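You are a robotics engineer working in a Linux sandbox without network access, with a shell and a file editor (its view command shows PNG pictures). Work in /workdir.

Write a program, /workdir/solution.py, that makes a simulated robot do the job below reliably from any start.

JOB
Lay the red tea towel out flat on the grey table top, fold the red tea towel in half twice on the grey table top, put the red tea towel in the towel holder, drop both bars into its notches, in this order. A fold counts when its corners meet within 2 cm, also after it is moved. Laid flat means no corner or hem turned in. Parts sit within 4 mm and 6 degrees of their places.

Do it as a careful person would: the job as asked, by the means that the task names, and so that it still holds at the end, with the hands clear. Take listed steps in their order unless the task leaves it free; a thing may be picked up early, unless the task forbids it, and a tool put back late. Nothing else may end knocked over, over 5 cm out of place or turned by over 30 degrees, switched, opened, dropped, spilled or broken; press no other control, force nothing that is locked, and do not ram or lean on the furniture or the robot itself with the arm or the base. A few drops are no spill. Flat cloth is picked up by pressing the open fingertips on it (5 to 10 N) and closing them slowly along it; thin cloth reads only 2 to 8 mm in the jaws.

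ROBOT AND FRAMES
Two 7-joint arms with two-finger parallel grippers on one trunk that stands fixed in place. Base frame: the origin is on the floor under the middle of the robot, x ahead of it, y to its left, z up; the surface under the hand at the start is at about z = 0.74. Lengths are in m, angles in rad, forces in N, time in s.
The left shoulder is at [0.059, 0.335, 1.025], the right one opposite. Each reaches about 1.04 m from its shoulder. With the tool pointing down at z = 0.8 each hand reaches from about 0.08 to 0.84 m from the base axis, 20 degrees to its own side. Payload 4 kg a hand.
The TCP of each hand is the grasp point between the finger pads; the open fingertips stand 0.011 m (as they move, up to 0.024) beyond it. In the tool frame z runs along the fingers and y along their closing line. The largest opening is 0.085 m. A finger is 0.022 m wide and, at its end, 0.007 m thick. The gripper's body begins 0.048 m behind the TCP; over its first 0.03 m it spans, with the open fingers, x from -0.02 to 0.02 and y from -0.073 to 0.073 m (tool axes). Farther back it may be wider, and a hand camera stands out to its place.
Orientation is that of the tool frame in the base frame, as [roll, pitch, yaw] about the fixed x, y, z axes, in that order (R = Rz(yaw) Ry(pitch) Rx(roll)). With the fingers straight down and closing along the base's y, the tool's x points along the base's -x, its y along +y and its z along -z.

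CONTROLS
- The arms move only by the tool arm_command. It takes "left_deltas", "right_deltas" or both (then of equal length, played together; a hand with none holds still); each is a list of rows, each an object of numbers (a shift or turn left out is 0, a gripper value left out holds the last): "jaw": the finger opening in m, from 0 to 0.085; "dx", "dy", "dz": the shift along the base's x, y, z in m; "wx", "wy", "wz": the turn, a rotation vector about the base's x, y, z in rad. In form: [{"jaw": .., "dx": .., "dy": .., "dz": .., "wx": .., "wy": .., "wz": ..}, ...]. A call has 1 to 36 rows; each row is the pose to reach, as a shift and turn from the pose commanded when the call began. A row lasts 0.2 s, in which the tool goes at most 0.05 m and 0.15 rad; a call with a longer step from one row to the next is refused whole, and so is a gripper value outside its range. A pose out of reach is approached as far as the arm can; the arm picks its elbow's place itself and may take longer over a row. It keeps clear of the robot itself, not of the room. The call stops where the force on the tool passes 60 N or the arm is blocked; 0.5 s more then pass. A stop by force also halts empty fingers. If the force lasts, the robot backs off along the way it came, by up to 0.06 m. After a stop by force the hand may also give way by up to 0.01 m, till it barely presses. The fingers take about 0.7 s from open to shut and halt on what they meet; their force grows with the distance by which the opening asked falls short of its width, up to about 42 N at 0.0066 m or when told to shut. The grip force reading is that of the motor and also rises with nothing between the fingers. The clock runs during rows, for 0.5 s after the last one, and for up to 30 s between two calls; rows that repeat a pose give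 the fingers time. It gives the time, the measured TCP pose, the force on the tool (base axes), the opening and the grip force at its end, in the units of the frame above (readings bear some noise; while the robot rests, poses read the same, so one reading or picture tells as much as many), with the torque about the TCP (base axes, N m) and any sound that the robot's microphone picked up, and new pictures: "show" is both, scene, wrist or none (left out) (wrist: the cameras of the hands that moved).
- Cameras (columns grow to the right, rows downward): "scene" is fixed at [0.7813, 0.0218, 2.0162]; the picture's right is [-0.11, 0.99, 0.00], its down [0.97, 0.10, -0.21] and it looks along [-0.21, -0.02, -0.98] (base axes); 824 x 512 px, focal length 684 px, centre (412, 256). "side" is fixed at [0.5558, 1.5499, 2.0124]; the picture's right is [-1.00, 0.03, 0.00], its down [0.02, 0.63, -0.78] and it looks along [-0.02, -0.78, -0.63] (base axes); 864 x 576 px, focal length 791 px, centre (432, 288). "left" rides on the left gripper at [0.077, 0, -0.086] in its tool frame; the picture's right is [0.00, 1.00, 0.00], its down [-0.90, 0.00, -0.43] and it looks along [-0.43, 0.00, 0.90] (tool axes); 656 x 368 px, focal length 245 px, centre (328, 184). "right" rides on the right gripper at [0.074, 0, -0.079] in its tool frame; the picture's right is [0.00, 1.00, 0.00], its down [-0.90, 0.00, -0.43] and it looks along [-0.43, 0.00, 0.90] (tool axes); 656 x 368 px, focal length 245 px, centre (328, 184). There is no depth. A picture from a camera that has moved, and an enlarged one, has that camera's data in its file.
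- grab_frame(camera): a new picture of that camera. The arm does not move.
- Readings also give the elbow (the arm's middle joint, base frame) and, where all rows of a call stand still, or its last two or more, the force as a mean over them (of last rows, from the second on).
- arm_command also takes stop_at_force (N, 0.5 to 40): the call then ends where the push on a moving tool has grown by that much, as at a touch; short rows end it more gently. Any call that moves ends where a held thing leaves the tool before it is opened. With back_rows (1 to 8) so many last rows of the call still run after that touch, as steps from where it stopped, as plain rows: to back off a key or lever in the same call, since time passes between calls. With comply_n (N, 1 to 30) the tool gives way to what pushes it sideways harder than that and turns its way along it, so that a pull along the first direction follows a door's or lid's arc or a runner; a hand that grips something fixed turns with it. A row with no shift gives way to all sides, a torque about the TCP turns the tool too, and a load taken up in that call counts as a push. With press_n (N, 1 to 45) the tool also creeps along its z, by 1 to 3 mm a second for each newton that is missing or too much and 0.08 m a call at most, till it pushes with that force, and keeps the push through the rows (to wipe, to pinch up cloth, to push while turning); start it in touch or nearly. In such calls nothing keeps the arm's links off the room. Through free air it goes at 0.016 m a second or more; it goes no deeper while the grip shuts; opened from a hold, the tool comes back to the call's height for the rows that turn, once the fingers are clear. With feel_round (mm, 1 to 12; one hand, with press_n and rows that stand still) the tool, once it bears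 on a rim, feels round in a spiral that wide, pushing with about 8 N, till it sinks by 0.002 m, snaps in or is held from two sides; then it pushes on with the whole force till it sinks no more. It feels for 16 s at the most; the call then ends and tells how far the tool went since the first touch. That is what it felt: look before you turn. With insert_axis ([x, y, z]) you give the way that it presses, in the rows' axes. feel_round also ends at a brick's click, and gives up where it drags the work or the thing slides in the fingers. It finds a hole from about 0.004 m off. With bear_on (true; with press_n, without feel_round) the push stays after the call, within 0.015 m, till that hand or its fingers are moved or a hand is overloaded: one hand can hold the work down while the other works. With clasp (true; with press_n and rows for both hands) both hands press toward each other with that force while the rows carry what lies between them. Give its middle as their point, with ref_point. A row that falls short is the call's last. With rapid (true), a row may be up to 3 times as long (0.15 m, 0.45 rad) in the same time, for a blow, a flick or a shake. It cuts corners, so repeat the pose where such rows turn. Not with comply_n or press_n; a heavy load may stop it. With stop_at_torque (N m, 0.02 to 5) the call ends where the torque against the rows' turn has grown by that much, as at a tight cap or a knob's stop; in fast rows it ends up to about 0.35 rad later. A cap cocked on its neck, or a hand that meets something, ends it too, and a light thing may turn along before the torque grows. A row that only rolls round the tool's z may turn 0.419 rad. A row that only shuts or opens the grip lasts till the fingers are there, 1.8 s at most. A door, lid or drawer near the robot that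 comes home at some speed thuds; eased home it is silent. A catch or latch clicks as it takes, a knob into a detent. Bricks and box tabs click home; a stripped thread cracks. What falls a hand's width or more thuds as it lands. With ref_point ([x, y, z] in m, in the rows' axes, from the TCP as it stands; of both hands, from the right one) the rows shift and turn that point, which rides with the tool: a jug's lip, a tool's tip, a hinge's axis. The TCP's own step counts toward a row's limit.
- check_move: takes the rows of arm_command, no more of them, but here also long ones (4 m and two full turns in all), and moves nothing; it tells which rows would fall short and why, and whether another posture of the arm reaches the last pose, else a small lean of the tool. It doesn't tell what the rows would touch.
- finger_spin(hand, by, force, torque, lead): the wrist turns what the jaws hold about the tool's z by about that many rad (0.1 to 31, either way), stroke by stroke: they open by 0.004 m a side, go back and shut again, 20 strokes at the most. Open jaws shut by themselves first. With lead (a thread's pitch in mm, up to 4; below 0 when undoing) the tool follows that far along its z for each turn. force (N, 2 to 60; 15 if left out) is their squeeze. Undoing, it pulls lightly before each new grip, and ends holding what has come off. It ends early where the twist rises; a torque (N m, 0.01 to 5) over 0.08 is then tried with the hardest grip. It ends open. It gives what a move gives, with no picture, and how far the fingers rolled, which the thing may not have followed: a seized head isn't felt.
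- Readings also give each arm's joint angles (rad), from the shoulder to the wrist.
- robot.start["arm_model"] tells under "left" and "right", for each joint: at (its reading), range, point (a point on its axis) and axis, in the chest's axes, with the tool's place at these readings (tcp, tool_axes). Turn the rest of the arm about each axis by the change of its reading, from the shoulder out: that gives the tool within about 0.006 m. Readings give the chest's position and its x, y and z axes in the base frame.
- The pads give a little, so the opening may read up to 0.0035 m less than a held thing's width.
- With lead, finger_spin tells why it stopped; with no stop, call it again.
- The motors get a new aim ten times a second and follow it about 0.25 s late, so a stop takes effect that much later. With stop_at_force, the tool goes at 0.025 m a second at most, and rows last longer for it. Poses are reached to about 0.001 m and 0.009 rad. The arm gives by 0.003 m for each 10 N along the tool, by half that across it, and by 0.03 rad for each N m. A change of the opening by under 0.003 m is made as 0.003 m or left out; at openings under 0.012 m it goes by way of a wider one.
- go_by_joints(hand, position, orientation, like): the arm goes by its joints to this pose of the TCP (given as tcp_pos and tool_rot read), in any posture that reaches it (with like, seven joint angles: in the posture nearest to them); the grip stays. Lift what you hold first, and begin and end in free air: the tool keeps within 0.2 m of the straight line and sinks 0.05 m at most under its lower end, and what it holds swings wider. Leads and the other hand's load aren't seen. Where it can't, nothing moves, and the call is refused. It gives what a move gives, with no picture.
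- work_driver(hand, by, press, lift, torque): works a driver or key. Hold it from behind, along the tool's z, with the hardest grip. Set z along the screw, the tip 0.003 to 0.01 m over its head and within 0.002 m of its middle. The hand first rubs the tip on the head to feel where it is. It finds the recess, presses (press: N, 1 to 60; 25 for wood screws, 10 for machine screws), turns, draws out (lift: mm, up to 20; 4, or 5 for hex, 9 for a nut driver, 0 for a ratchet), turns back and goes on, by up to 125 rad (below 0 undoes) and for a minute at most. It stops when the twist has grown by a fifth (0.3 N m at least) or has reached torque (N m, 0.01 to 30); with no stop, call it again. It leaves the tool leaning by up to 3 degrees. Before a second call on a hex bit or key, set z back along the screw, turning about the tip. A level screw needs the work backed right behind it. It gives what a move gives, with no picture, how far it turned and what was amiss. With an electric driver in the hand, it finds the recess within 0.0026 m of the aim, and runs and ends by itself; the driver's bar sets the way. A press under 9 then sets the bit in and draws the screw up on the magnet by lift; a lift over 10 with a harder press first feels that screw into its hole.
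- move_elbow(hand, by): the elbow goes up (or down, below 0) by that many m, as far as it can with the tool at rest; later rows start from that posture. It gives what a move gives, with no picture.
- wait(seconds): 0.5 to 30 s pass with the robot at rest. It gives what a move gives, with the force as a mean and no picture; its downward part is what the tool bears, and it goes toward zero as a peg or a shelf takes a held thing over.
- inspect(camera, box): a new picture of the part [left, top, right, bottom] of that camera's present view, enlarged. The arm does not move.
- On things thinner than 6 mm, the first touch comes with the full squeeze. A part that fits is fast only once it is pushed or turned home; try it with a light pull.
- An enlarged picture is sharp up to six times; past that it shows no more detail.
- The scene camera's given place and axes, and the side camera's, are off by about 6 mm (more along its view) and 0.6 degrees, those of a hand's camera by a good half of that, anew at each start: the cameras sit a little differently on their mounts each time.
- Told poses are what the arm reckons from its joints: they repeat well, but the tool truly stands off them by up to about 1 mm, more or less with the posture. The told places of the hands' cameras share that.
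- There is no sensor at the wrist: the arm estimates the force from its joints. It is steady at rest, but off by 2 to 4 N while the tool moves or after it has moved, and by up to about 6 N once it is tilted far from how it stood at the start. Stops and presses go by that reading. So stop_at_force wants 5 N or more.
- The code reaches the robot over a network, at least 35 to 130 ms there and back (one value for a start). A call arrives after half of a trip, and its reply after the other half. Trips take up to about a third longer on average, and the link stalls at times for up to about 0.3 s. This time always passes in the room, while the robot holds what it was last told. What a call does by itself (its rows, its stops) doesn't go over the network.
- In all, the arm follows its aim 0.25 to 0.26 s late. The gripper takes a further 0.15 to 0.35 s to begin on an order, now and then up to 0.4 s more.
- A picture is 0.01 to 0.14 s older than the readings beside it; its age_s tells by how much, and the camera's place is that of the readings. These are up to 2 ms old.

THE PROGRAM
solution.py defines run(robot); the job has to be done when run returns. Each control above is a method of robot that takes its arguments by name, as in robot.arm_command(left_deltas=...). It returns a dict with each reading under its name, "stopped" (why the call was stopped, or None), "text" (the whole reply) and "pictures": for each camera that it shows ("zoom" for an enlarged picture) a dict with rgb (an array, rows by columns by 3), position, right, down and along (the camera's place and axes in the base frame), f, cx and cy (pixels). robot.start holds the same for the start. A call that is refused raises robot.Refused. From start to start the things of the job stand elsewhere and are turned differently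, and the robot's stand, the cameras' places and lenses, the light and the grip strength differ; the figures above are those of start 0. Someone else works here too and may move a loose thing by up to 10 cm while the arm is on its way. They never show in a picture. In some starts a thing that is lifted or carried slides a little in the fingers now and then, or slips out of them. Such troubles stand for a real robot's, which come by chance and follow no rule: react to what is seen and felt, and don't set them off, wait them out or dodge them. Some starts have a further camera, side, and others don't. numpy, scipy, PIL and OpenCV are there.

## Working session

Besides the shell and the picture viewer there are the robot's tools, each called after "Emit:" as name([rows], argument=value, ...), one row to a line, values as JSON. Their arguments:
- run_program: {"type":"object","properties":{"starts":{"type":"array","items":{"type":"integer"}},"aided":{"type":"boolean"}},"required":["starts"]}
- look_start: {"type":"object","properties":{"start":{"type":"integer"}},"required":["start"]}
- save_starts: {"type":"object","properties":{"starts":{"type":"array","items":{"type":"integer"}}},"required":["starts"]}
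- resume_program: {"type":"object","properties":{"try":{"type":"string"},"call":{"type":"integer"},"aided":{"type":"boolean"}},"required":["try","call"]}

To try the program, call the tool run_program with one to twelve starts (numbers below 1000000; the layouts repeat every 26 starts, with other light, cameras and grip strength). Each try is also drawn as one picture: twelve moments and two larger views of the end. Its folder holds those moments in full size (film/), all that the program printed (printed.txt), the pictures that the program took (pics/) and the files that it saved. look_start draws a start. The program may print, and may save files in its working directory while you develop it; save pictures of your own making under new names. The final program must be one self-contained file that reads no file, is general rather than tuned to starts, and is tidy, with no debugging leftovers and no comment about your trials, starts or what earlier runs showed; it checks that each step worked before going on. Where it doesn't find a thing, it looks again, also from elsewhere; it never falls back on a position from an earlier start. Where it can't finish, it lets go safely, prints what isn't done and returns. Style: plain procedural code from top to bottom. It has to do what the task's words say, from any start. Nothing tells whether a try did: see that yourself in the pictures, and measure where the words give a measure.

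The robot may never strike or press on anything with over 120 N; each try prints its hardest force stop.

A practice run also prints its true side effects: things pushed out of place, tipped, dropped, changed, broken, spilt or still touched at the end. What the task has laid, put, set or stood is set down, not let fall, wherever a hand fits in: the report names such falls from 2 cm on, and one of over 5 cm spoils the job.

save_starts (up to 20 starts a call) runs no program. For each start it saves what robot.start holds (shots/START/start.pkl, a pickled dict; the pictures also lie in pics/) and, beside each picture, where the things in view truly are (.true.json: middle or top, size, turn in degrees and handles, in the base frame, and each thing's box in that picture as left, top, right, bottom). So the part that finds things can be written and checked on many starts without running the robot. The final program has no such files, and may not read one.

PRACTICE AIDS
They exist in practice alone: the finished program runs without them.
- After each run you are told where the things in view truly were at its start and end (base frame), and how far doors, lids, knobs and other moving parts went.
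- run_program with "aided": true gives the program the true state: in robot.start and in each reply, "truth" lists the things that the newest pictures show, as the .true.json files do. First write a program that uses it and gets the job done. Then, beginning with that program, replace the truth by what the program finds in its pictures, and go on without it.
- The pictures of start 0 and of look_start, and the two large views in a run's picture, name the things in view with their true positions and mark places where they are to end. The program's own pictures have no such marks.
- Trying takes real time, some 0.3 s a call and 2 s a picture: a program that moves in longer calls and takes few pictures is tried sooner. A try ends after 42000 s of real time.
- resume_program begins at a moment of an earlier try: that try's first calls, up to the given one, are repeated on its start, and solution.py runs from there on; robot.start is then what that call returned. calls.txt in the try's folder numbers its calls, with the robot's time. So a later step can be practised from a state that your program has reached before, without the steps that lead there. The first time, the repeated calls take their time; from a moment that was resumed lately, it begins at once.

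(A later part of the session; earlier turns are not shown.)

```bash
cd /workdir; cat cloth.py; cat fold.py
```

```text
# ---------------------------------------------------------------- handling cloth

def finger_short(jaw):
    """How far the open fingertips stay behind the place of the shut ones."""
    return 0.013 * (jaw / 0.085) ** 2.3


def level_lean(hand, xy, yaw, most=0.5):
    """A lean about the closing line that reaches xy, so that both fingertips meet the table together."""
    return reach_lean(hand, at(xy, 0.0), way=along(yaw), most=most)


def side_yaw(hand):
    """The yaw at which the hand's camera stands toward the other hand."""
    return math.pi - SIDE[hand] * math.pi / 2


def zone_view(pics, height=0.002):
    table = S["table"]
    return cloth_view(pics, np.array([table["near"] - 0.03, table["middle"] - 0.42]), np.array([table["far"], table["left"] + 0.03]), height)


def survey_pictures(x=None):
    """Looks at the free part of the table with both hands' cameras."""
    table = S["table"]
    x = table["front"] + 0.13 if x is None else x
    return list(look({h: {**over(h, np.array([x, table["middle"] + SIDE[h] * 0.16]), side_yaw(h), 0.47), "jaw": 0.085} for h in HANDS}).values())


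def survey():
    pics = survey_pictures()
    view = zone_view(pics)
    show("survey", view, find_tips(view) if view else (), pics=pics); st("survey")
    if view is None:
        raise Retry("the towel is not seen")
    return {**view, "pics": pics}


def tip_again(view, tip):
    """The tip as a closer view shows it: the like tip nearest to it, or else the outline's end in its direction."""
    tips = [t for t in find_tips(view) if norm(t["point"] - tip["point"]) < 0.035 and t["inward"] @ tip["inward"] > 0.5]
    if tips:
        return min(tips, key=lambda t: norm(t["point"] - tip["point"]))
    offsets = view["outline"] - tip["point"]
    close = view["free"] & (np.linalg.norm(offsets, axis=1) < 0.06)
    index = np.argmin(offsets @ tip["inward"] + 0.3 * np.abs(offsets @ across(tip["inward"])) + ~close)
    return {**tip, "point": view["outline"][index]} if close.any() else None


def corner_again(view, corner):
    """The corner as a closer view shows it."""
    tips = [t for t in find_tips(view) if t["clean"]] + [corner_toward(view, -corner["inward"])]
    return next((t for t in tips if t and norm(t["point"] - corner["point"]) < 0.03), corner if off_outline(view, corner["point"]) < corner["blunt"] + 0.008 else None)


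def close_look(aims, find):
    """Looks closely at a tip with each hand, (tip, yaw) for each, and gives the tips as they are found from there."""
    pics = look({h: {**over(h, t["point"] + 0.02 * t["inward"], yaw, 0.225, 0.24), "jaw": 0.07} for h, (t, yaw) in aims.items()})
    found = {}
    for hand, (tip, _) in aims.items():
        view = cloth_view([pics[hand]], tip["point"] - 0.14, tip["point"] + 0.14)
        found[hand] = view and find(view, tip)
        show("close" + hand[0], view, marks=[tip["point"]] + ([found[hand]["point"]] if found[hand] else []), pics=[pics[hand]])
        if not found[hand]:
            raise Retry("the towel is not where it was")
    return found


def find_mount(pics, xy):
    """The shift and turn of a hand's camera at which its pictures of the spread towel round xy agree best."""
    x, y = np.meshgrid(*(np.arange(c - 0.18, c + 0.18, 0.003) for c in xy), indexing="ij")
    grid = np.stack([x, y, np.full_like(x, TOP + 0.002)], -1)
    doubt, fix = np.array([0.004, 0.004, 0.012, 0.006, 0.006, 0.006]), np.zeros(6)

    def misfit(fix, blur, shown=None):
        rgb, seen = map(np.array, zip(*(sample(remounted(pic, fix * doubt), grid) for pic in pics)))
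        shown = ndimage.binary_erosion(seen, np.ones((1, 4 * blur + 1, 4 * blur + 1))) if shown is None else shown
        red = ndimage.gaussian_filter(np.log((rgb[..., 0] + 6) / (rgb[..., 1] + 6)), (0, blur, blur))
        return (red - (red * shown).sum(0) / np.maximum(shown.sum(0), 1))[shown], shown

    for blur in (4, 4, 4, 3, 3, 2, 2, 1, 1, 1, 1):
        error, shown = misfit(fix, blur)
        slopes = np.array([(misfit(fix + 0.1 * step, blur, shown)[0] - error) / 0.1 for step in np.eye(6)])
        weighted = slopes / (error.var() + error ** 2) / (60 * blur ** 2)
        fix = fix - np.linalg.solve(weighted @ slopes.T + np.eye(6), weighted @ error + fix)
    log("mount", (fix * doubt).round(4).tolist(), float(error.std()))
    return fix * doubt if np.abs(fix).max() < 4 else np.zeros(6)


def calibrate(view):
    """Finds how the hands' cameras sit on their mounts, from pictures of the spread towel at several yaws and heights."""
    spots = {h: view["middle"] + [0.0, SIDE[h] * 0.16] for h in HANDS}
    shots = [look({h: over(h, spots[h], side_yaw(h) + SIDE[h] * by, height, 0.2) for h in HANDS})
             for by, height in ((0.0, 0.26), (math.pi / 2, 0.3), (math.pi, 0.26), (math.pi, 0.44), (math.pi / 2, 0.44))]
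    pickle.dump((shots, view["pics"], spots), open("calib.pkl", "wb"))
    S["mount"] = {h: find_mount([shot[h] for shot in shots] + [pic], spots[h]) for h, pic in zip(HANDS, view["pics"])}
    S["calibrated"] = True


def edge_from(view, origin, way, band=0.03):
    """How far the outline lies from origin along way."""
    line = view["outline"] - origin
    far = line @ way
    far = far[(np.abs(line @ across(way)) < band) & (far > 0)]
    return float(np.median(far)) if len(far) else 0.0


def outline_box(view, way):
    """The rectangle that fits the outline, its length about along way, and how far the outline falls short of it or spills over it."""
    angle = math.radians(cv2.minAreaRect(view["outline"].astype(np.float32))[2])
    way, middle = along(heading(way) + wrap(angle - heading(way), math.pi / 2)), view["middle"]
    for _ in range(3):
        ahead, behind = (edge_from(view, middle, s * way, 0.06) for s in (1, -1))
        length, middle = ahead + behind, middle + way * (ahead - behind) / 2
        cuts = [middle + s * way * 0.33 * length for s in (1, -1)]
        sides = np.array([[edge_from(view, cut, s * across(way), 0.12 * length) for s in (1, -1)] for cut in cuts])
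        cuts = [cut + across(way) * (left - right) / 2 for cut, (left, right) in zip(cuts, sides)]
        middle, way, breadth = np.mean(cuts, 0), unit(cuts[0] - cuts[1]), sides.sum() / 2
    own = (view["outline"] - middle) @ np.array([way, across(way)]).T
    out = np.max(np.abs(own) - [length / 2, breadth / 2], axis=1)
    blunt = [np.min(np.linalg.norm(own - [u * length / 2, v * breadth / 2], axis=1)) for u in (-1, 1) for v in (-1, 1)]
    box = {"view": view, "middle": middle, "way": way, "length": length, "breadth": breadth, "short": max(-out.min(), 0.7 * max(blunt)), "spill": out.max()}
    log("box", middle, round(math.degrees(heading(way)), 1), *(round(float(box[k]), 4) for k in ("length", "breadth", "short", "spill")), np.array(blunt), np.ptp(own, axis=0), "free", float(view["free"].mean()))
    return box


def measure(view, height):
    """Looks at both ends of the spread towel from close above; gives the rectangle that fits it."""
    box = outline_box(view, [0.0, 1.0])
    by = heading(box["way"]) - math.pi / 2
    pics = look({h: over(h, box["middle"] + SIDE[h] * box["way"] * 0.2, side_yaw(h) + by, 0.27, 0.2) for h in HANDS})
    pics = view["pics"] + list(pics.values())
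    view = zone_view(pics, height)
    if view is None:
        raise Retry("the towel is not where it was")
    show("measure", view, pics=pics); log("gaps", gaps())
    return outline_box(view, box["way"])


def pinch(jobs):
    """Takes the cloth's edge: the inner finger stays pressed on the cloth, and the outer one comes in from just off it.

    A job is (edge, inward, depth, yaw)."""
    goals, ways = {}, {}
    for hand, (edge, inward, depth, yaw) in jobs.items():
        closing, gap = across(along(yaw)) * np.sign(across(along(yaw)) @ inward), depth + 0.012
        xy = edge + depth * inward - closing * gap / 2
        lean = reach_lean(hand, at(xy, 0.0), way=along(yaw), most=0.75)
        lean = reach_lean(hand, at(xy, 0.0)) if lean is None else lean
        if lean is None:
            raise Retry("the towel is out of reach")
        low = 0.007 - finger_short(gap) + 0.011 * math.sin(norm(lean))
        goals[hand] = [{"tip": at(xy, 0.06), "yaw": yaw, "lean": lean, "jaw": gap}, {"tip": at(xy, 0.018)}, {"tip": at(xy, low)}]
        ways[hand] = np.r_[closing * gap / 2, 0.0]
    move(goals, speed=0.18)
    parts = np.r_[np.ones(4), np.linspace(1, 0, 8), 0.0]
    play({h: [{**S[h], "jaw": S[h]["jaw"] * k, "tip": S[h]["tip"] + (1 - k) * way} for k in parts] for h, way in ways.items()}, press_n=7)
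    st("shut")
    return all(width(hand) > FIRM for hand in jobs)


def lifts(hands):
    """Lifts what the hands have pinched a little; if one has no firm hold, they set it down again and let go."""
    spots = {h: S[h]["tip"] for h in hands}
    if all(width(hand) > FIRM for hand in hands):
        try:
            move({h: {"tip": at(spots[h], 0.075)} for h in hands}, speed=0.13, hold=1)
        except Retry as why:
            log("   lift:", str(why)[:70], [width(h) for h in hands])
        if all(holds(hand) for hand in hands):
            return True
        move({h: {"tip": at(spots[h], 0.012)} for h in hands}, speed=0.13)
    log("weak")
    let_go(hands)
    return False


def check_hold(*hands):
    for hand in hands:
        if not holds(hand):
            raise Retry("the %s hand is empty" % hand)


def let_go(hands=HANDS, jaw=0.04):
    """Opens the hands where they are and lifts them clear."""
    move({h: [{"jaw": jaw}, {}, {}, {}, {"tip": at(S[h]["tip"], max(0.1, S[h]["tip"][2] - TOP))}] for h in hands})


def put_down():
    """Draws whatever cloth still hangs from the hands well onto the table, and lets go."""
    hands = [h for h in HANDS if holds(h) and S[h]["tip"][2] > TOP + 0.05]
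    if len(hands) == 1:
        hand, table = hands[0], S["table"]
        move({OTHER[hand]: [{"jaw": 0.04}, {"tip": S[OTHER[hand]]["tip"] + [0.0, -SIDE[hand] * 0.1, 0.08]}, park(OTHER[hand], table["middle"])]})
        move({hand: [{"tip": at([table["front"] + x, table["middle"]], z), "lean": (0.0, 0.0)} for x, z in ((0.1, 0.55), (0.2, 0.2), (0.3, 0.04))]})
    elif hands:
        shift = at([S["table"]["front"] + 0.25, S["table"]["middle"]], 0.04) - (S["left"]["tip"] + S["right"]["tip"]) / 2
        move({h: [{"tip": S[h]["tip"] + shift * [0.5, 1.0, 0.0]}, {"tip": S[h]["tip"] + shift}] for h in HANDS})
    let_go()


def recover():
    """Puts down what is held; arms that have got into an awkward posture first go back to the one they began in."""
    for _ in range(2):
        try:
            put_down()
            if all(abs(joints_of(hand)[2]) < 1.3 for hand in HANDS):
                return
        except Retry as why:
            log("   recover:", str(why)[:70])
        go_home()


def pull_taut(most):
    """Draws the hands apart along y until the cloth pulls; gives the span."""
    span = abs(S["left"]["tip"][1] - S["right"]["tip"][1])
    if most > span:
        move({h: {"tip": S[h]["tip"] + [0.0, SIDE[h] * (most - span) / 2, 0.0]} for h in HANDS}, speed=0.025, stop_at_force=5)
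    check_hold(*HANDS)
    return norm(tip_of("left") - tip_of("right"))


def pair(x, height, span, y=None, **more):
    """Goals for two hands that hold a line along y."""
    y = S["table"]["middle"] if y is None else y
    return {h: {"tip": at([x, y + SIDE[h] * span / 2], height), **more} for h in HANDS}


def together(*pairs):
    return {h: [p[h] for p in pairs] for h in HANDS}


def tip_yaw(hand, tip):
    """The yaw that pinches a tip so that the cloth will face the other hand at yaw pi, and how far reach turns it aside."""
    middle = heading(at(tip["point"], 0.0) - SHOULDER[hand]) + math.pi
    for by in sorted(np.arange(-3.1, 3.11, 0.1), key=abs):
        yaw = middle + wrap(heading(tip["inward"]) - SIDE[hand] * math.pi / 2 + by - middle)
        if abs(yaw - middle) < math.pi - 0.25 and level_lean(hand, tip["point"], yaw) is not None:
            return yaw, abs(by)
    return middle, math.pi


def take_tip(hand, tip):
    """Pinches a tip of the towel along its middle line."""
    for depth in (0.04, 0.046, 0.052):
        tip = close_look({hand: (tip, tip_yaw(hand, tip)[0])}, tip_again)[hand]
        pinch({hand: (tip["point"], tip["inward"], depth, tip_yaw(hand, tip)[0])})
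        if lifts([hand]):
            return
    raise Retry("a tip of the towel cannot be pinched")


def park(hand, y):
    """The goal where a hand waits while the other one works round y."""
    y = SIDE[hand] * max(SIDE[hand] * y + 0.33, 0.1)
    return {"tip": at([S["table"]["front"] + 0.02, y], 0.25), "lean": (0.0, 0.0), "yaw": math.pi}


def draw_in(span, length, end, low=0.01, y=None):
    """Lets the held cloth hang beyond the table's near edge and draws it in over that edge, until the hands are at x = end."""
    near = S["table"]["near"]
    legs = [pair(x, z, span, y) for x, z in ((near - 0.04, length + 0.04), (near - 0.04, max(0.08, length - 0.13)), (near + 0.04, 0.065),
                                               (min(near + 0.13, end - 0.03), max(low, 0.028)), (end - 0.01, max(low, 0.016)), (end, low))]
    for leg in legs:
        for hand in HANDS:
            leg[hand]["lean"] = (0.0, 0.0)
    move(together(*legs[:2]), speed=0.2); st("over")
    check_hold(*HANDS)
    move(together(*legs[2:]), speed=0.17)
    check_hold(*HANDS); st("laid")


def free_end(pic, held):
    """The tip of a strip of towel that lies farthest from where it is held; None if the picture does not show that end."""
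    view = zone_view([pic])
    if view is None:
        return None
    tips = find_tips(view)
    show("strip", view, tips, pics=[pic])
    far = np.linalg.norm(view["outline"] - held, axis=1) * (view["outline"][:, 0] < held[0])
    tips = [t for t in tips if t["point"][0] < held[0] and norm(t["point"] - held) > far.max() - 0.05]
    if not tips and view["free"][(far.argmax() + np.arange(-12, 13)) % len(far)].all():
        tips = [tip_at(view, far.argmax())]
    return max(tips, key=lambda t: norm(t["point"] - held) + 0.04 * t["clean"], default=None)


def take_lowest(holder):
    """Hangs the towel from one hand, draws it in over the table's edge and takes its free end with the other hand."""
    near, middle = S["table"]["near"], S["table"]["middle"]
    taker, side = OTHER[holder], SIDE[holder]
    y = np.clip(0.0, middle - 0.15, middle + 0.15)
    move({holder: [{"tip": at(S[holder]["tip"], 0.2), "lean": (0.0, 0.0)}, {"tip": at([near + 0.12, y], 0.6), "yaw": side_yaw(holder)}],
          taker: park(taker, y)})
    check_hold(holder); st("hang")
    move({holder: [{"tip": at([max(near - 0.07, 0.19), y], height)} for height in (0.6, 0.4)]}, speed=0.2); st("over")
    spot = np.array([near + 0.12, y + side * 0.03])
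    reply = move({holder: [{"tip": at([near + 0.1, y + side * 0.03], 0.3)}, {"tip": at([near + 0.43, y + side * 0.15], 0.3)}, {}],
                  taker: [{}, {"yaw": side_yaw(holder), "jaw": 0.06}, over(taker, spot, side_yaw(holder), 0.307)]}, speed=0.2, show="wrist")
< truncated lines 299-488 >
..._n=8)
    st("shut")


def strip_y():
    """Where along y the doubled towel is laid: as near the robot's middle as the table, the holder and the bars allow."""
    return np.clip(-0.1, S["table"]["right"] + LONG / 2 + 0.03, S["table"]["left"] - LONG / 2 - 0.04)


def stripes(view, spot, way):
    """The towel's redness along a line through spot."""
    return read_off(view, "red", spot + np.arange(-0.04, 0.04, 0.001)[:, None, None] * way + np.arange(-0.015, 0.015, 0.001)[:, None] * across(way)).mean(1)


def stripe_shift(pattern, view, spot, way, reach):
    """How far along way from spot a pattern of stripes fits best."""
    return max(np.arange(-reach, reach, 0.0005), key=lambda shift: np.corrcoef(pattern, stripes(view, spot + shift * way, way))[0, 1])


def middle_end(box, hand):
    """Where the towel's long middle line meets this hand's end. The stripes are followed from the middle, as the towel may lie bowed."""
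    view, way, side = box["view"], SIDE[hand] * box["way"], across(box["way"])
    spot = box["middle"] + side * (edge_from(view, box["middle"], side, 0.05) - edge_from(view, box["middle"], -side, 0.05)) / 2
    pattern = stripes(view, spot, side)
    for _ in range(4):
        spot = spot + way * (box["length"] / 2 - 0.02) / 4
        spot = spot + side * stripe_shift(pattern, view, spot, side, 0.01)
    return spot + way * edge_from(view, spot, way, 0.015)


def first_fold(box):
    """Lifts the flat towel by its long middle line, so that it hangs doubled, and draws it in over the table's edge."""
    way, table, ends = box["way"], S["table"], {h: middle_end(box, h) for h in HANDS}
    log("bow", [round(float((ends[h] - box["middle"]) @ across(way)), 4) for h in HANDS], [round(float((ends[h] - box["middle"]) @ way), 4) for h in HANDS])
    for inset, gap in ((0.016, 0.034), (0.022, 0.04), (0.016, 0.03)):
        pinch_ridge({h: ends[h] - SIDE[h] * inset * way for h in HANDS}, across(way), gap)
        if lifts(HANDS):
            break
    else:
        raise Retry("the towel's middle cannot be pinched")
    span, y = norm(S["left"]["tip"] - S["right"]["tip"]), strip_y()
    move({h: {**goal, "yaw": side_yaw(h)} for h, goal in pair(box["middle"][0], 0.21, span - 0.006, y).items()}, speed=0.15); st("hang")
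    check_hold(*HANDS)
    draw_in(span - 0.003, SHORT / 2, table["front"] + SHORT / 2 - 0.01, 0.01, y)
    let_go(jaw=0.014)


def corner_near(view, guess, u, v):
    """The corner of the outline near guess whose two edges face along u and v."""
    if view is not None:
        inside = guess - 0.045 * u - 0.025 * v
        inside = inside + u * (edge_from(view, inside, u, 0.008) - 0.022)
        corner = inside + 0.022 * u + v * edge_from(view, inside, v, 0.01)
        if norm(corner - guess) < 0.03:
            return corner
    raise Retry("the towel is not where it was")


def corners_of(box):
    """The outline's corners: those behind along the box's way, then those ahead, each with the one on its left first."""
    sides = [(end * box["way"], side * across(box["way"])) for end in (-1, 1) for side in (1, -1)]
    return np.array([corner_near(box["view"], box["middle"] + (u * box["length"] + v * box["breadth"]) / 2, u, v) for u, v in sides])


def check_shape(box, length, breadth, slack, what):
    """Makes sure that the outline is a rectangle of about that size, as it is only when the layers lie on each other."""
    sides(box, length, breadth, what)
    if max(abs(box["length"] - length), abs(box["breadth"] - breadth), box["short"] - 0.003, box["spill"] - 0.002) > slack:
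        raise Retry("the layers of the %s do not lie on each other" % what)


def check_strip(strip, flat):
    """Makes sure that no layer of the doubled towel stands out at its corners."""
    check_shape(strip, flat["length"], flat["breadth"] / 2, 0.01, "first fold")
    near_right, far_right, near_left, far_left = corners_of(strip)
    broadest = max((near - far) @ across(strip["way"]) for near, far in ((near_right, far_right), (near_left, far_left)))
    if broadest > flat["breadth"] / 2 + 0.007 or (near_left - near_right) @ strip["way"] > LONG + 0.006:
        raise Retry("the corners of the first fold do not meet")


def check_stack(stack, flat, slack):
    """Makes sure that the twice folded towel is smooth, and that the stripes of its top layer put that layer's corner on the others."""
    check_shape(stack, flat["length"] / 2, flat["breadth"] / 2, slack, "second fold")
    view, way = stack["view"], stack["way"] * np.sign(stack["way"][1])
    spots = [stack["middle"] + u * (stack["length"] / 2 - 0.03) * way + v * (stack["breadth"] / 2 - 0.03) * across(way)
             for u in np.linspace(-1, 1, 7) for v in np.linspace(-1, 1, 5)]
    top, bottom, offsets = corner_toward(flat["view"], np.array([1, -1]))["point"], corners_of({**stack, "way": way})[2], []
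    for (u, v), (p, q) in zip(itertools.permutations((flat["way"], across(flat["way"]))), itertools.permutations((-way, -across(way)))):
        offsets.append(stripe_shift(stripes(flat["view"], top + 0.06 * u + 0.035 * v, u), view, bottom + 0.06 * p + 0.035 * q, p, 0.0215))
    log("STACK top short", np.array(offsets), "weave", float(min(weave_match(view, spot, way).real for spot in spots)))
    if min(weave_match(view, spot, way).real for spot in spots) < 0.45 or norm(offsets) > 0.011:
        raise Retry("the corners of the second fold do not meet")


def take_end(corner, way):
    """Pinches the right end of the first fold with the right hand; gives how far from the fold's edge it holds."""
    out, yaw = -across(way), heading(way) + math.pi
    for depth in (0.024, 0.03, 0.036):
        pic = look({"right": {**over("right", corner + END_INSET * way, yaw, 0.24, 0.2), "jaw": 0.06}, "left": park("left", corner[1] + LONG / 2)})["right"]
        view = cloth_view([pic], corner - 0.13, corner + 0.13, 0.006)
        log("corner", corner, corner_near(view, corner, -way, out)); show("fold", view, pics=[pic])
        corner = corner_near(view, corner, -way, out)
        pinch({"right": (corner + END_INSET * way, -out, depth, yaw)})
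        if lifts(["right"]):
            return depth
    raise Retry("the doubled towel is not firmly held")


def take_flap(way, hem_length):
    """Swings the held end over like a door, so that its loose corners hang free, and takes those by their faces with the left hand."""
    out, start = -across(way), S["right"]["tip"][:2]
    legs = [{"tip": at(start + ahead * way - back * out, height), "yaw": heading(way) + math.pi - angle, "lean": lean * way} for ahead, back, height, angle, lean in SWING]
    sag = 0.285 + 0.455 * (reach_lean("right", legs[-1]["tip"], legs[-1]["lean"]) @ way)
    corner = legs[-1]["tip"] + np.r_[hem_length * math.sin(sag) * way - 0.008 * out, -hem_length * math.cos(sag)]
    hem, inward, fingers = (np.r_[-math.sin(a) * way, math.cos(a)] for a in (sag - 0.12, sag - 0.12 + math.pi / 2, 0.5 + math.pi / 2))
    grip = {"yaw": heading(way) + 0.35, "lean": (0.5 - math.pi / 2) * way, "jaw": 0.085}
    move({"right": legs[:3]}, speed=0.15)
    middle = corner + 0.08 * hem + 0.012 * np.r_[out, 0.0]
    move({"right": legs[3:], "left": [{}, {**grip, "tip": middle - 0.1 * fingers}]}, speed=0.15, hold=1); krel("flap", corner); snaps("flap")
    for depth, least in ((0.03, TWO_LAYERS), (0.042, FIRM)):
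        check_hold("right")
        move({"left": [{"tip": middle + depth * inward - 0.075 * fingers, "jaw": 0.085}, {"tip": middle + depth * inward}]}, speed=0.12, hold=1); krel("in", corner); snaps("in")
        move({"left": [{"jaw": 0.03}, {}, {"tip": corner + depth * inward}]}, speed=0.08); krel("down", corner)
        move({"left": [{"jaw": 0.0}, {}]}); krel("K", corner); st("K"); snaps("K")
        if width("left") > least:
            return depth
        move({"left": [{"jaw": 0.085}, {}, {}]})
    raise Retry("the hanging corners are not firmly held")


def held_depth(pic, planned):
    """How far the hem lies behind the left hand's fingertips, as the right hand's camera sees it."""
    x, z = np.meshgrid(np.arange(0.014, 0.032, 0.001), np.arange(planned - 0.014, planned + 0.016, 0.0005))
    axes, rgb = tool_pose("left")[1], np.asarray(pic["rgb"], np.float32)
    tinted = {**pic, "rgb": np.dstack(tints(rgb, np.ones(rgb.shape[:2], bool)))}
    tint, shown = sample(tinted, tip_of("left") + x[..., None] * axes[:, 0] - z[..., None] * axes[:, 2])
    red, yellow, light = np.moveaxis(tint, -1, 0)
    bare = ndimage.binary_opening((red < np.where(light < -0.9, 0.4, 0.1)) | (yellow > 0.6 * red + 0.06), np.ones((4, 1))) & shown
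    depths = z[bare.argmax(0), 0][bare.any(0) & (bare.argmax(0) > 2)]
    log("depths", depths, (tc()[2:] - tip_of("left")) @ axes if "truth" in S else "")
    return float(np.median(depths)) + 0.002 if len(depths) > 6 else planned


def second_fold(strip):
    """Carries the right end of the doubled towel over in both hands and lays it on the left end; gives the middle of the stack."""
    way, out = strip["way"], -across(strip["way"])
    near_right, far_right, near_left, far_left = corners_of(strip)
    pinched = take_end(far_right, way)
    breadth = (far_right - near_right) @ out
    depth = take_flap(way, breadth - pinched + 0.005)

    def goals(short, heights, tilt):
        right = at(far_left - (pinched - 0.002) * out - (END_INSET + short) * way, heights[0])
        left = at(near_left + 0.008 * out - (depth + short) * way, heights[1])
        return {"right": {"tip": right, "yaw": heading(way), "lean": reach_lean("right", right, min(0.3, 2 * short) * way, way if short > 0.1 else None)},
                "left": {"tip": left, "yaw": heading(way) + math.pi / 2, "lean": 0.17 * out - tilt * way}}

    pics = look(goals(0.13, (0.145, 0.16), 0.55)); st("level"); kin()
    check_hold(*HANDS)
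    view = cloth_view([pics["left"]], near_left - [0.06, 0.08], np.minimum(near_left + [0.13, 0.06], [2.0, S["table"]["left"]]), 0.008)
    shift = corner_near(view, near_left, way, -out) - near_left
    show("level", view, marks=[near_left, near_left + shift], pics=list(pics.values())); keep("levelr", pics["right"]["rgb"])
    near_left, far_left, depth = near_left + shift, far_left + shift, held_depth(pics["right"], depth)
    log("shift", shift, near_left, "depth", depth)
    move(together(*(goals(*leg) for leg in LANDING)), speed=0.1); st("landed"); kin()
    check_hold(*HANDS)
    left, right, ahead, aside = S["left"]["tip"], S["right"]["tip"], np.r_[way, 0.0], np.r_[out, 0.0]
    move({"left": [{}, {}, {"jaw": 0.022, "tip": left + 0.006 * UP}, {}, {}, {}, {"tip": left + 0.04 * ahead + 0.012 * UP}, {"tip": at(left + 0.06 * ahead, 0.1)}, park("left", near_left[1] - 0.1)],
          "right": [{"jaw": 0.012, "tip": right + 0.002 * aside + 0.001 * UP}, {}, {}, {}, {}, {}, {"tip": at(right + 0.002 * aside, 0.05)}, {"tip": at(right - 0.03 * ahead, 0.12)}]})
    st("free")
    return (near_left + far_left) / 2 - way * strip["length"] / 4


def see_stack(hand, middle, way, base=0.0):
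    """Looks at the twice folded towel from above; gives the rectangle that fits it."""
    for _ in range(4):
        pic = look({hand: {**over(hand, middle, math.pi + wrap(heading(way) - math.pi / 2, math.pi), 0.32, 0.2), "jaw": 0.085}})[hand]
        view = cloth_view([pic], middle - 0.3, middle + 0.3, base + 0.008)
        if view is None:
            break
        show("stack", view, pics=[pic]); log("gaps", gaps())
        if view["free"].all() and norm(view["middle"] - middle) < 0.04:
            return outline_box(view, way)
        middle = view["middle"]
    raise Retry("the folded towel is not seen whole")


def trail(hold, course, end, down):
    """Points (xy, course) on which to lead the towel, like a trailer, until it lies straight along down behind end."""
    axle, path = hold - 0.17 * along(course), []
    while not path or (end - hold) @ along(down) > 0.0025 and len(path) < 250:
        wish = down - math.atan((axle - end) @ across(along(down)) / 0.18)
        hold = hold + 0.005 * along(course + np.clip(3 * wrap(wish - course), -0.6, 0.6))
        course += wrap(heading(hold - axle) - course)
        axle = hold - 0.17 * along(course)
        path.append((hold, course))
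    return path[::-6][::-1]


def into_holder(box):
    """Takes the folded towel by the middle of its second fold and leads it over the holder's side wall, its open end trailing."""
    way, holder = box["way"], S["holder"]
    down = holder[2] - math.pi / 2
    edge = box["middle"] + way * edge_from(box["view"], box["middle"], way, 0.015)
    if not pinch({"right": (edge, -way, 0.02, heading(way) + 1.5 * math.pi)}):
        raise Retry("the folded towel is not firmly held")
    jw("right", "carry")
    end = holder[:2] + along(down) * (box["length"] / 2 - 0.02)
    goals = []
    for i, (xy, course) in enumerate(trail(S["right"]["tip"][:2], heading(way), end, down)):
        height = min(0.03 * (i + 1.5), np.interp(norm(end - xy), [0.0, 0.03, 0.12, 0.2], [0.024, 0.035, 0.065, 0.07]))
        goals.append({"tip": at(xy, height), "yaw": course + 1.5 * math.pi, "lean": (0.0, 0.0)})
    for part in (goals[:2], goals[2:]):
        if part:
            move({"right": part}, speed=0.12); st("carry"); log("gaps", gaps())
        check_hold("right")
    let_go(["right"], jaw=0.03)


def check_in_holder(flat):
    """Makes sure that the towel lies inside the holder's walls, folded as it was."""
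    holder = S["holder"]
    box = see_stack("right", holder[:2], along(holder[2] - math.pi / 2), 0.008); st("in")
    own = (box["view"]["outline"] - holder[:2]) @ np.array([along(holder[2]), across(along(holder[2]))]).T
    if np.any(np.abs(own) > HOLDER / 2 - 0.008):
        raise Retry("the towel does not lie inside the holder")
    check_stack(box, flat, 0.008)


def fetch_back():
    """Lifts the towel out of the holder or off its wall, if it lies there, and puts it on the free part of the table."""
    for _ in range(4):
        holder, _ = see_holder()
        pic = look({"right": over("right", holder[:2] + [0.0, 0.1], math.pi, 0.44, 0.22)})["right"]
        view = cloth_view([pic], holder[:2] - 0.3, holder[:2] + [0.3, 0.55], 0.015)
        show("fetch", view)
        if view is None:
            return
        cells = np.argwhere(view["mask"][::4, ::4]) * 4
        points, depth = cells * view["cell"] + view["low"], ndimage.distance_transform_edt(view["mask"])[tuple(cells.T)] * view["cell"]
        beyond = np.max(np.abs((points - holder[:2]) @ np.array([along(holder[2]), across(along(holder[2]))]).T) - HOLDER / 2, axis=1)
        if beyond.min() > 0.0:
            return
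        best = np.argmax(np.minimum(depth, 0.03) + np.minimum(np.abs(beyond), 0.06))
        move({"left": park("left", S["table"]["middle"])})
        pinch_ridge({"right": points[best]}, [0.0, 1.0], 0.05, 0.016 if beyond[best] < 0 else 0.006)
        if holds("right"):
            move({"right": {"tip": at(points[best], 0.55)}}, speed=0.15)
        put_down()
```

```bash
cd /workdir; cat bars.py; cat main.py
```

```text
# ---------------------------------------------------------------- the bars

def box_corners(pose, size, height):
    """The corners of a level rectangle round a pose."""
    return [at(p, height) for p in placed(pose, np.array([[-1, -1], [-1, 1], [1, 1], [1, -1]]) * size / 2)]


def see_holder():
    """Measures the holder from above with the right hand's camera; gives its pose and the enlarged picture."""
    for tries in range(5):
        guess = S["holder"]
        pic = look({"right": {**over("right", guess[:2], math.pi, 0.44 + 0.02 * tries, 0.22), "jaw": 0.085}})["right"]
        pose = rough_holder(pic, guess[:2] - 0.35, guess[:2] + 0.35)
        if pose is not None and norm(pose[:2] - guess[:2]) < 0.025:
            pic = enlarged("right", pic, box_corners(pose, HOLDER + (0.13, 0.08), RIM))
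            exact = exact_holder(pic, pose)
            keep("holder", pic["rgb"]); dump("holder", pic); log("holder", pose, exact is not None and exact.round(4).tolist(), S.get("fit"), truth_of("towel holder"))
            if exact is not None:
                S["holder"] = np.r_[exact[:3], 0.0, 0.0]
                return S["holder"], pic
        elif pose is None:
            pose = rough_holder(grab("scene"), *EVERYWHERE)
        S["holder"] = guess if pose is None else pose
    raise Trouble("the holder is not found")


def notch_line(holder, side):
    """The pose of a bar that sits in the holder's left (side 1) or right (side -1) pair of notches."""
    return np.r_[holder[:2] + side * NOTCH_AT * across(along(holder[2])), holder[2], SEAT, 0.0]


def lies_on(bar, line):
    return norm(bar[:2] - line[:2]) < 0.05 and abs((bar[:2] - line[:2]) @ across(along(line[2]))) < 0.015 and abs(wrap(bar[2] - line[2], math.pi)) < 0.1


def shows_bar(pic, line):
    """Whether the picture shows a bar's dark wood along most of the line."""
    low, cell = line[:2] - 0.2, 0.002
    likeness = looks_like(*from_above(pic, low, low + 0.4, line[3] + CAP, cell))["bar"]
    spots = placed(line, np.outer(np.linspace(-0.13, 0.13, 53), [1.0, 0.0]))
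    return ndimage.map_coordinates(likeness, ((spots - low) / cell).T, order=1).mean() > 0.6


def sits(bar, line):
    """Whether a measured bar lies where a seated one does."""
    if bar is None:
        return False
    off = np.r_[(bar - line)[:2] @ turn([0, 0, line[2]])[:2, :2], wrap(bar[2] - line[2], math.pi), (bar - line)[3:]]
    if abs(off[1]) < 0.05: log("seated?", off.round(4).tolist(), S.get("fit"))
    return bool(np.all(np.abs(off) < [0.004, 0.004, 0.025, 0.006, 0.045]))


def see_bar(guess):
    """Measures a bar from close above, and from a second place unless it lies on the table or is seated; None if it is not there."""
    for tries in range(3):
        yaw = 3.4 + wrap(guess[2] + math.pi / 2 - 3.4, math.pi)
        ahead = 0.2 if guess[1] < S["wall"] + 0.16 and yaw > 4.0 else 0.08
        pic = look({"right": {**over("right", guess[:2], yaw, guess[3] + 0.24, ahead), "jaw": 0.06}})["right"]
        bars = rough_bars(pic, guess[:2] - 0.28, guess[:2] + 0.28)
        bar = min(bars, key=lambda b: norm(b[:2] - guess[:2]) + 2 * abs((b[:2] - guess[:2]) @ across(along(guess[2]))) + 0.1 * abs(math.sin(b[2] - guess[2])), default=None)
        if bar is None:
            return None
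        if norm(bar[:2] - guess[:2]) < 0.025 or tries == 2:
            frame = box_corners(bar, np.array([BAR + 0.07, 0.12]), bar[3])
            pics = [enlarged("right", pic, frame)]
            exact = exact_bar(pics, bar)
            if exact is None or exact[3] > 0.005 and not any(sits(exact, notch_line(S["holder"], side)) for side in (-1, 1)):
                pics.append(enlarged("right", look({"right": over("right", bar[:2], yaw, bar[3] + 0.24, 0.5)})["right"], frame))
                exact = exact_bar(pics, bar)
            keep("bar", np.vstack([p["rgb"] for p in pics])); dump("bar", pics); log("bar", bar, len(pics), exact is not None and exact.round(4).tolist(), S.get("fit"), truth_of("dark wooden bar"))
            if exact is not None:
                return exact if exact[3] > 0.005 else np.r_[exact[:3], 0.0, 0.0]
        guess = bar
    return None


def spare_place():
    """Where a bar can be laid along y, once the towel has left the table."""
    y = S["table"]["right"] + BAR / 2 + 0.04
    return np.array([max(S["table"]["near"] + 0.1, 0.68 - 0.9 * (y - SHOULDER["right"][1]) ** 2), y])


def loose_bars(holder, filled):
    """Measures the bars that are not in their notches, looking in one place after the other; gives the highest first."""
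    bars = []

    def is_new(bar):
        return bar is not None and not any(lies_on(bar, known) for known in filled + bars)

    for xy in (holder[:2] - [0.17, 0.0], holder[:2], spare_place(), None, holder[:2] + [0.2, 0.0]):
        if xy is None:
            guesses = rough_bars(grab("scene"), *EVERYWHERE)
        else:
            guesses = rough_bars(look({"right": {**over("right", xy, math.pi, 0.42), "jaw": 0.06}})["right"], xy - 0.35, xy + 0.35)
        log("bars at", xy, [b.round(3).tolist() for b in guesses])
        for guess in guesses:
            if is_new(guess) and is_new(bar := see_bar(guess)):
                bars.append(bar)
        if len(filled + bars) > 1:
            break
    return sorted(bars, key=lambda bar: (-bar[3], bar[0]))


def bar_grip(pose, yaw, offset, pitch, lift=0.0):
    """The hand's goal on a bar's shaft, so far from its middle and leaning along it by pitch."""
    slope = pose[4] * math.cos(yaw - pose[2])
    lean = (pitch + slope) * along(yaw)
    spot = at(pose[:2] + offset * along(yaw), pose[3] + CAP / 2 + offset * slope + lift)
    return {"tip": spot + (0.008 - 0.008 * abs(pitch)) * tool_axes(yaw, lean)[:, 2], "yaw": yaw, "lean": lean}


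def lifted(bar, yaw, offset, pitch):
    """The hand's goal straight over its grip, at which both ends of the bar clear the holder."""
    return bar_grip(bar, yaw, offset, pitch, max(0.01, CARRY - bar[3] + abs(bar[4]) * BAR / 2))


def obstacles(holder, bars):
    """Points on top of the holder's walls and prongs, and of the bars."""
    prongs = [(u * HOLDER[0] / 2, v * NOTCH_AT + w) for u in (-1, 1) for v in (-1, 1) for w in (-0.02, 0.0, 0.02)]
    corners = box_corners(holder, HOLDER - 0.008, RIM)
    points = [at(xy, PRONG) for xy in placed(holder, np.array(prongs))] + [p for a, b in zip(corners, corners[1:] + corners[:1]) for p in np.linspace(a, b, 30)]
    return points + [at(bar[:2] + u * along(bar[2]), bar[3] + CAP + u * bar[4]) for bar in bars for u in np.linspace(-BAR / 2, BAR / 2, 30)]


def plan_grip(bar, line, points):
    """Yaws at the bar and at its notches, offset and pitch with which the arm reaches both and the fingers clear the points."""
    plans = []
    for yaws in ((wrap(bar[2], math.pi) + i * math.pi, line[2] + j * math.pi) for i in range(3) for j in range(3)):
        for offset in np.linspace(-0.08, 0.08, 17):
            ahead, aside, above = ((points - bar_grip(bar, yaws[0], offset, 0.0)["tip"]) @ turn([0.0, 0.0, yaws[0]])).T
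            overlap = np.minimum(np.minimum(0.026 - np.abs(ahead), 0.03 + 0.42 * above - np.abs(aside)), above - 0.003).max()
            for pitch in np.linspace(-0.5, 0.5, 11):
                effort = 8 * abs(offset) + abs(pitch) + 0.05 * abs(yaws[0] - yaws[1]) + 0.1 * abs(yaws[1] - math.pi)
                plans.append((effort + (1 + 100 * overlap) * (overlap > 0), *yaws, offset, pitch))
    for _, first, second, offset, pitch in sorted(plans):
        goals = [bar_grip(pose, yaw, offset, pitch, lift) for pose, yaw in ((bar, first), (line, second)) for lift in (0.0, 0.08)]
        spans = [posture("right", g["tip"], tool_axes(g["yaw"], g["lean"])) for g in goals]
        if all(0.277 < s < 0.71 and b < 1.88 for s, b in spans) and all(yaw_room("right", g["tip"], g["yaw"]) > 0.3 for g in goals):
            return first, second, offset, pitch
    raise Retry("a bar is out of reach")


def lower(goal):
    """Lowers the right hand gently to its goal; gives by how much something keeps it higher."""
    move({"right": goal}, speed=0.02, stop_at_force=6)
    return tip_of("right")[2] - goal["tip"][2]


def check_bar_held():
    if not SHAFT - 0.005 < width("right") < 2 * SHAFT:
        raise Retry("the bar is not in the hand")


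def leave_bar():
    """Sets down a bar that is still in the hand, and lifts the fingers clear."""
    if holds("right"):
        lower({"tip": at(S["right"]["tip"], 0.003)})
    let_go(["right"], jaw=width("right") + 0.012)


def stand_up(bar, yaw, offset, pitch):
    """Carries a bar that lay on its side to the free part of the table, tilts it past its tipping point and sets it down."""
    spot, outward = np.r_[spare_place(), math.pi / 2, 0.0, 0.0], np.array([1.0, 0.0, 0.0])
    level = bar_grip(spot, 1.5 * math.pi, offset, pitch, CARRY)
    tilted = yaw_and_lean(turn([0.0, -TILT, 0.0]) @ tool_axes(level["yaw"], level["lean"]), level["yaw"])
    move({"right": [lifted(bar, yaw, offset, pitch), level, {**tilted, "tip": at(level["tip"], 0.04)}]}, speed=0.12)
    check_bar_held()
    lower({"tip": at(level["tip"], 0.012)}); st("tilted")
    tip = S["right"]["tip"] + 0.0145 * (math.cos(TILT) * outward + math.sin(TILT) * UP)
    move({"right": [{"jaw": 0.05, "tip": tip}, {}, {}, {}, {"tip": tip - 0.04 * outward}, {"tip": at(tip - 0.06 * outward, 0.12)}]}, speed=0.08)


def take_bar(bar, yaw, offset, pitch, blocked):
    """Grips a bar by its shaft; False if it lies on its side, and then the fingertips hold it less deeply."""
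    grip = bar_grip(bar, yaw, offset, pitch)
    move({"right": [{**bar_grip(bar, yaw, offset, pitch, 0.1), "jaw": 0.032}, bar_grip(bar, yaw, offset, pitch, 0.04)]})
    if lower(grip) > 0.006:
        blocked.append(grip["tip"] + 0.02 * UP)
        raise Retry("the fingers met something beside the bar")
    move({"right": [{"jaw": 0.0}, {}, {}, {}]}); st("bar")
    check_bar_held()
    if width("right") < SHAFT + 0.003:
        return True
    move({"right": [{"jaw": 0.032}, {}, {}, {}, bar_grip(bar, yaw, offset, pitch, 0.009), {"jaw": 0.0}, {}, {}, {}]}); st("side")
    check_bar_held()
    return width("right") < SHAFT + 0.003


def set_bar(bar, line, points, blocked):
    """Takes a bar and lowers it into a pair of notches, shifting it lengthwise if an end cap lands on the prongs."""
    first, second, offset, pitch = plan_grip(bar, line, np.array(points + blocked))
    log("plan", first, second, offset, pitch)
    if not take_bar(bar, first, offset, pitch, blocked):
        stand_up(bar, first, offset, pitch)
        return
    move({"right": [lifted(bar, first, offset, pitch), bar_grip(line, second, offset, pitch, CARRY - line[3]), bar_grip(line, second, offset, pitch, 0.032)]}, speed=0.12)
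    check_bar_held()
    heights = []
    for shift in (0.0, 0.003, -0.003, 0.006, -0.006, 0.01, -0.01, 0.0):
        goal = bar_grip(line, second, offset + shift, pitch)
        if heights:
            move({"right": [{"tip": S["right"]["tip"] + 0.005 * UP}, {"tip": goal["tip"] + (heights[-1] + 0.005) * UP}]})
        heights.append(lower(goal)); log("shift", shift, "high", heights[-1])
        if heights[-1] < max(0.007, heights[0] - 0.006):
            break
    let_go(["right"], jaw=0.026)


def drop_bars():
    """Puts a bar into each pair of notches, and goes on until the pictures show both of them seated."""
    blocked = []
    for rounds in range(14):
        try:
            if S["right"]["tip"][2] < TOP + 0.095 or holds("right"):
                leave_bar()
            if rounds % 5 == 4:
                go_home()
            move({"left": park("left", spare_place()[1] + 0.15)})
            holder, pic = see_holder()
            lines = [notch_line(holder, side) for side in (-1, 1)]
            filled = [line for line in lines if shows_bar(pic, line)]
            log("filled", len(filled))
            if len(filled) == 2:
                doubtful = [(see_bar(line), line) for line in lines if not sits(exact_bar([pic], line), line)]
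                jobs = [(bar, line) for bar, line in doubtful if not sits(bar, line)]
                if not jobs:
                    return
                (bar, line), others = jobs[0], []
            else:
                bar, *others = loose_bars(holder, filled) or [None]
                line = next(line for line in lines if not shows_bar(pic, line))
            if bar is None:
                raise Retry("a bar is not seen")
            set_bar(bar, line, obstacles(holder, others + [other for other in filled if other is not line]), blocked)
        except (Retry, Trouble) as why:
            log("again:", str(why)[:70])
    raise Trouble("the bars are not both in their notches")
# ---------------------------------------------------------------- the job

def find_holder():
    """Finds the holder roughly in the first pictures, or else in new ones with the hands moved aside."""
    pics = [S["now"]["pictures"][name] for name in ("scene", "right", "left")]
    for y in (0.45, 0.15, None):
        for pic in pics:
            if (pose := rough_holder(pic, *EVERYWHERE)) is not None:
                return pose
        if y is not None:
            pics = list(look({h: {"tip": at([0.4, SIDE[h] * y], 0.4), "yaw": math.pi} for h in HANDS}).values()) + [grab("scene")]
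    raise Trouble("the holder is not found")


def table_edges(pics):
    x, y = S["holder"][:2]
    return np.array([table_edge(pics, (0.12, y + 0.26), (x - 0.1, y + 0.7), 0, 1),
                     table_edge(pics, (x - 0.2, y + 0.55), (x + 0.25, y + 1.0), 1, -1)], float)


def set_zone(near, left, right):
    S["wall"] = left - TABLE[1]
    S["table"] = {"near": near, "front": max(near + 0.035, 0.37), "far": near + TABLE[0], "left": left, "right": right,
                  "middle": max((left + right) / 2, right + LONG / 2 + 0.025)}


def find_zone(scene):
    """Finds the table's near and left edges and the room that holder and bars leave; an edge counts once two looks agree on it."""
    x, y = S["holder"][:2]
    seen = [table_edges([scene])]
    near, left = np.where(np.isnan(seen[0]), (x - 0.3, y + 0.8), seen[0])
    set_zone(near, left, y + HOLDER[1] / 2)
    edges = np.full(2, np.nan)
    for step in (0.1, 0.03, 0.17, 0.0):
        seen.append(table_edges(survey_pictures(S["table"]["front"] + step)))
        edges = np.where(np.isnan(edges) & (np.abs(seen[-1] - seen[:-1]) < 0.035).any(0), seen[-1], edges)
        log("edges", seen[0], seen[-1])
        if not np.isnan(edges).any():
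            break
    else:
        raise Trouble("the table's edges are not found")
    xy = S["holder"][:2] - [0.12, 0.0]
    pic = look({"right": over("right", xy, math.pi, 0.47)})["right"]
    pose = rough_holder(pic, xy - 0.4, xy + 0.4)
    S["holder"] = S["holder"] if pose is None else pose
    ends = [bar[1] + abs(math.sin(bar[2])) * BAR / 2 for bar in rough_bars(pic, xy - 0.4, xy + 0.4)]
    set_zone(*edges, max([p[1] for p in box_corners(S["holder"], HOLDER, 0.0)] + ends))
    log("zone", {k: round(float(v), 3) for k, v in S["table"].items()}, S["holder"], np.array(ends))


def find_things():
    """Finds the holder, the table's edges and the free room on the table."""
    for _ in range(3):
        try:
            S["holder"] = find_holder()
            find_zone(S["robot"].start["pictures"]["scene"])
            return
        except Retry as why:
            log("again:", str(why)[:70])
            go_home()
    raise Trouble("the table cannot be looked over")


def stow_towel():
    """Lays the towel flat, folds it twice and puts it in the holder; whenever a check fails, it begins again."""
    begun = carried = False
    while time_left():
        try:
            if carried:
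                let_go(["right"])
                fetch_back()
                carried = False
            if begun:
                recover()
            begun = True
            flat = lay_flat(); log("FLAT")
            first_fold(flat); log("FOLD1")
            strip = measure(survey(), 0.004)
            check_strip(strip, flat)
            middle = second_fold(strip); log("FOLD2")
            stack = see_stack("right", middle, along(see_holder()[0][2] - math.pi / 2)); st("stack")
            check_stack(stack, flat, 0.012)
            carried = True
            into_holder(stack); log("IN")
            check_in_holder(flat)
            return
        except Retry as why:
            log("AGAIN:", str(why)[:70])
    raise Trouble("the folds did not come right")


def clear_hands():
    """Sets down what a hand still holds, and takes both hands clear of the things."""
    try:
        if holds("right") and width("right") > SHAFT - 0.005:
            leave_bar()
        elif any(holds(hand) for hand in HANDS):
            recover()
        move({h: {"tip": at(S[h]["tip"], max(0.25, S[h]["tip"][2] - TOP)), "jaw": 0.06} for h in HANDS})
    except Retry:
        go_home()


def run(robot):
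    S.update(robot=robot, arms=robot.start["arm_model"]); begin(robot)
    note(robot.start)
    for hand in HANDS:
        read_hand(hand)
    steps = [(find_things, "finding the things"), (stow_towel, "laying, folding and stowing the towel"), (drop_bars, "dropping the bars into their notches")]
    try:
        while steps:
            steps[0][0]()
            steps.pop(0)
        print("The towel lies folded in the holder, and both bars sit in their notches."); log("BARS")
    except (Trouble, Retry) as why:
        print("Not done: %s (%s)." % ("; ".join(name for _, name in steps), why)); log("TROUBLE", why)
    clear_hands()
    st("end"); log("gaps", gaps(), truth_of("towel holder"), truth_of("dark wooden bar"))
```

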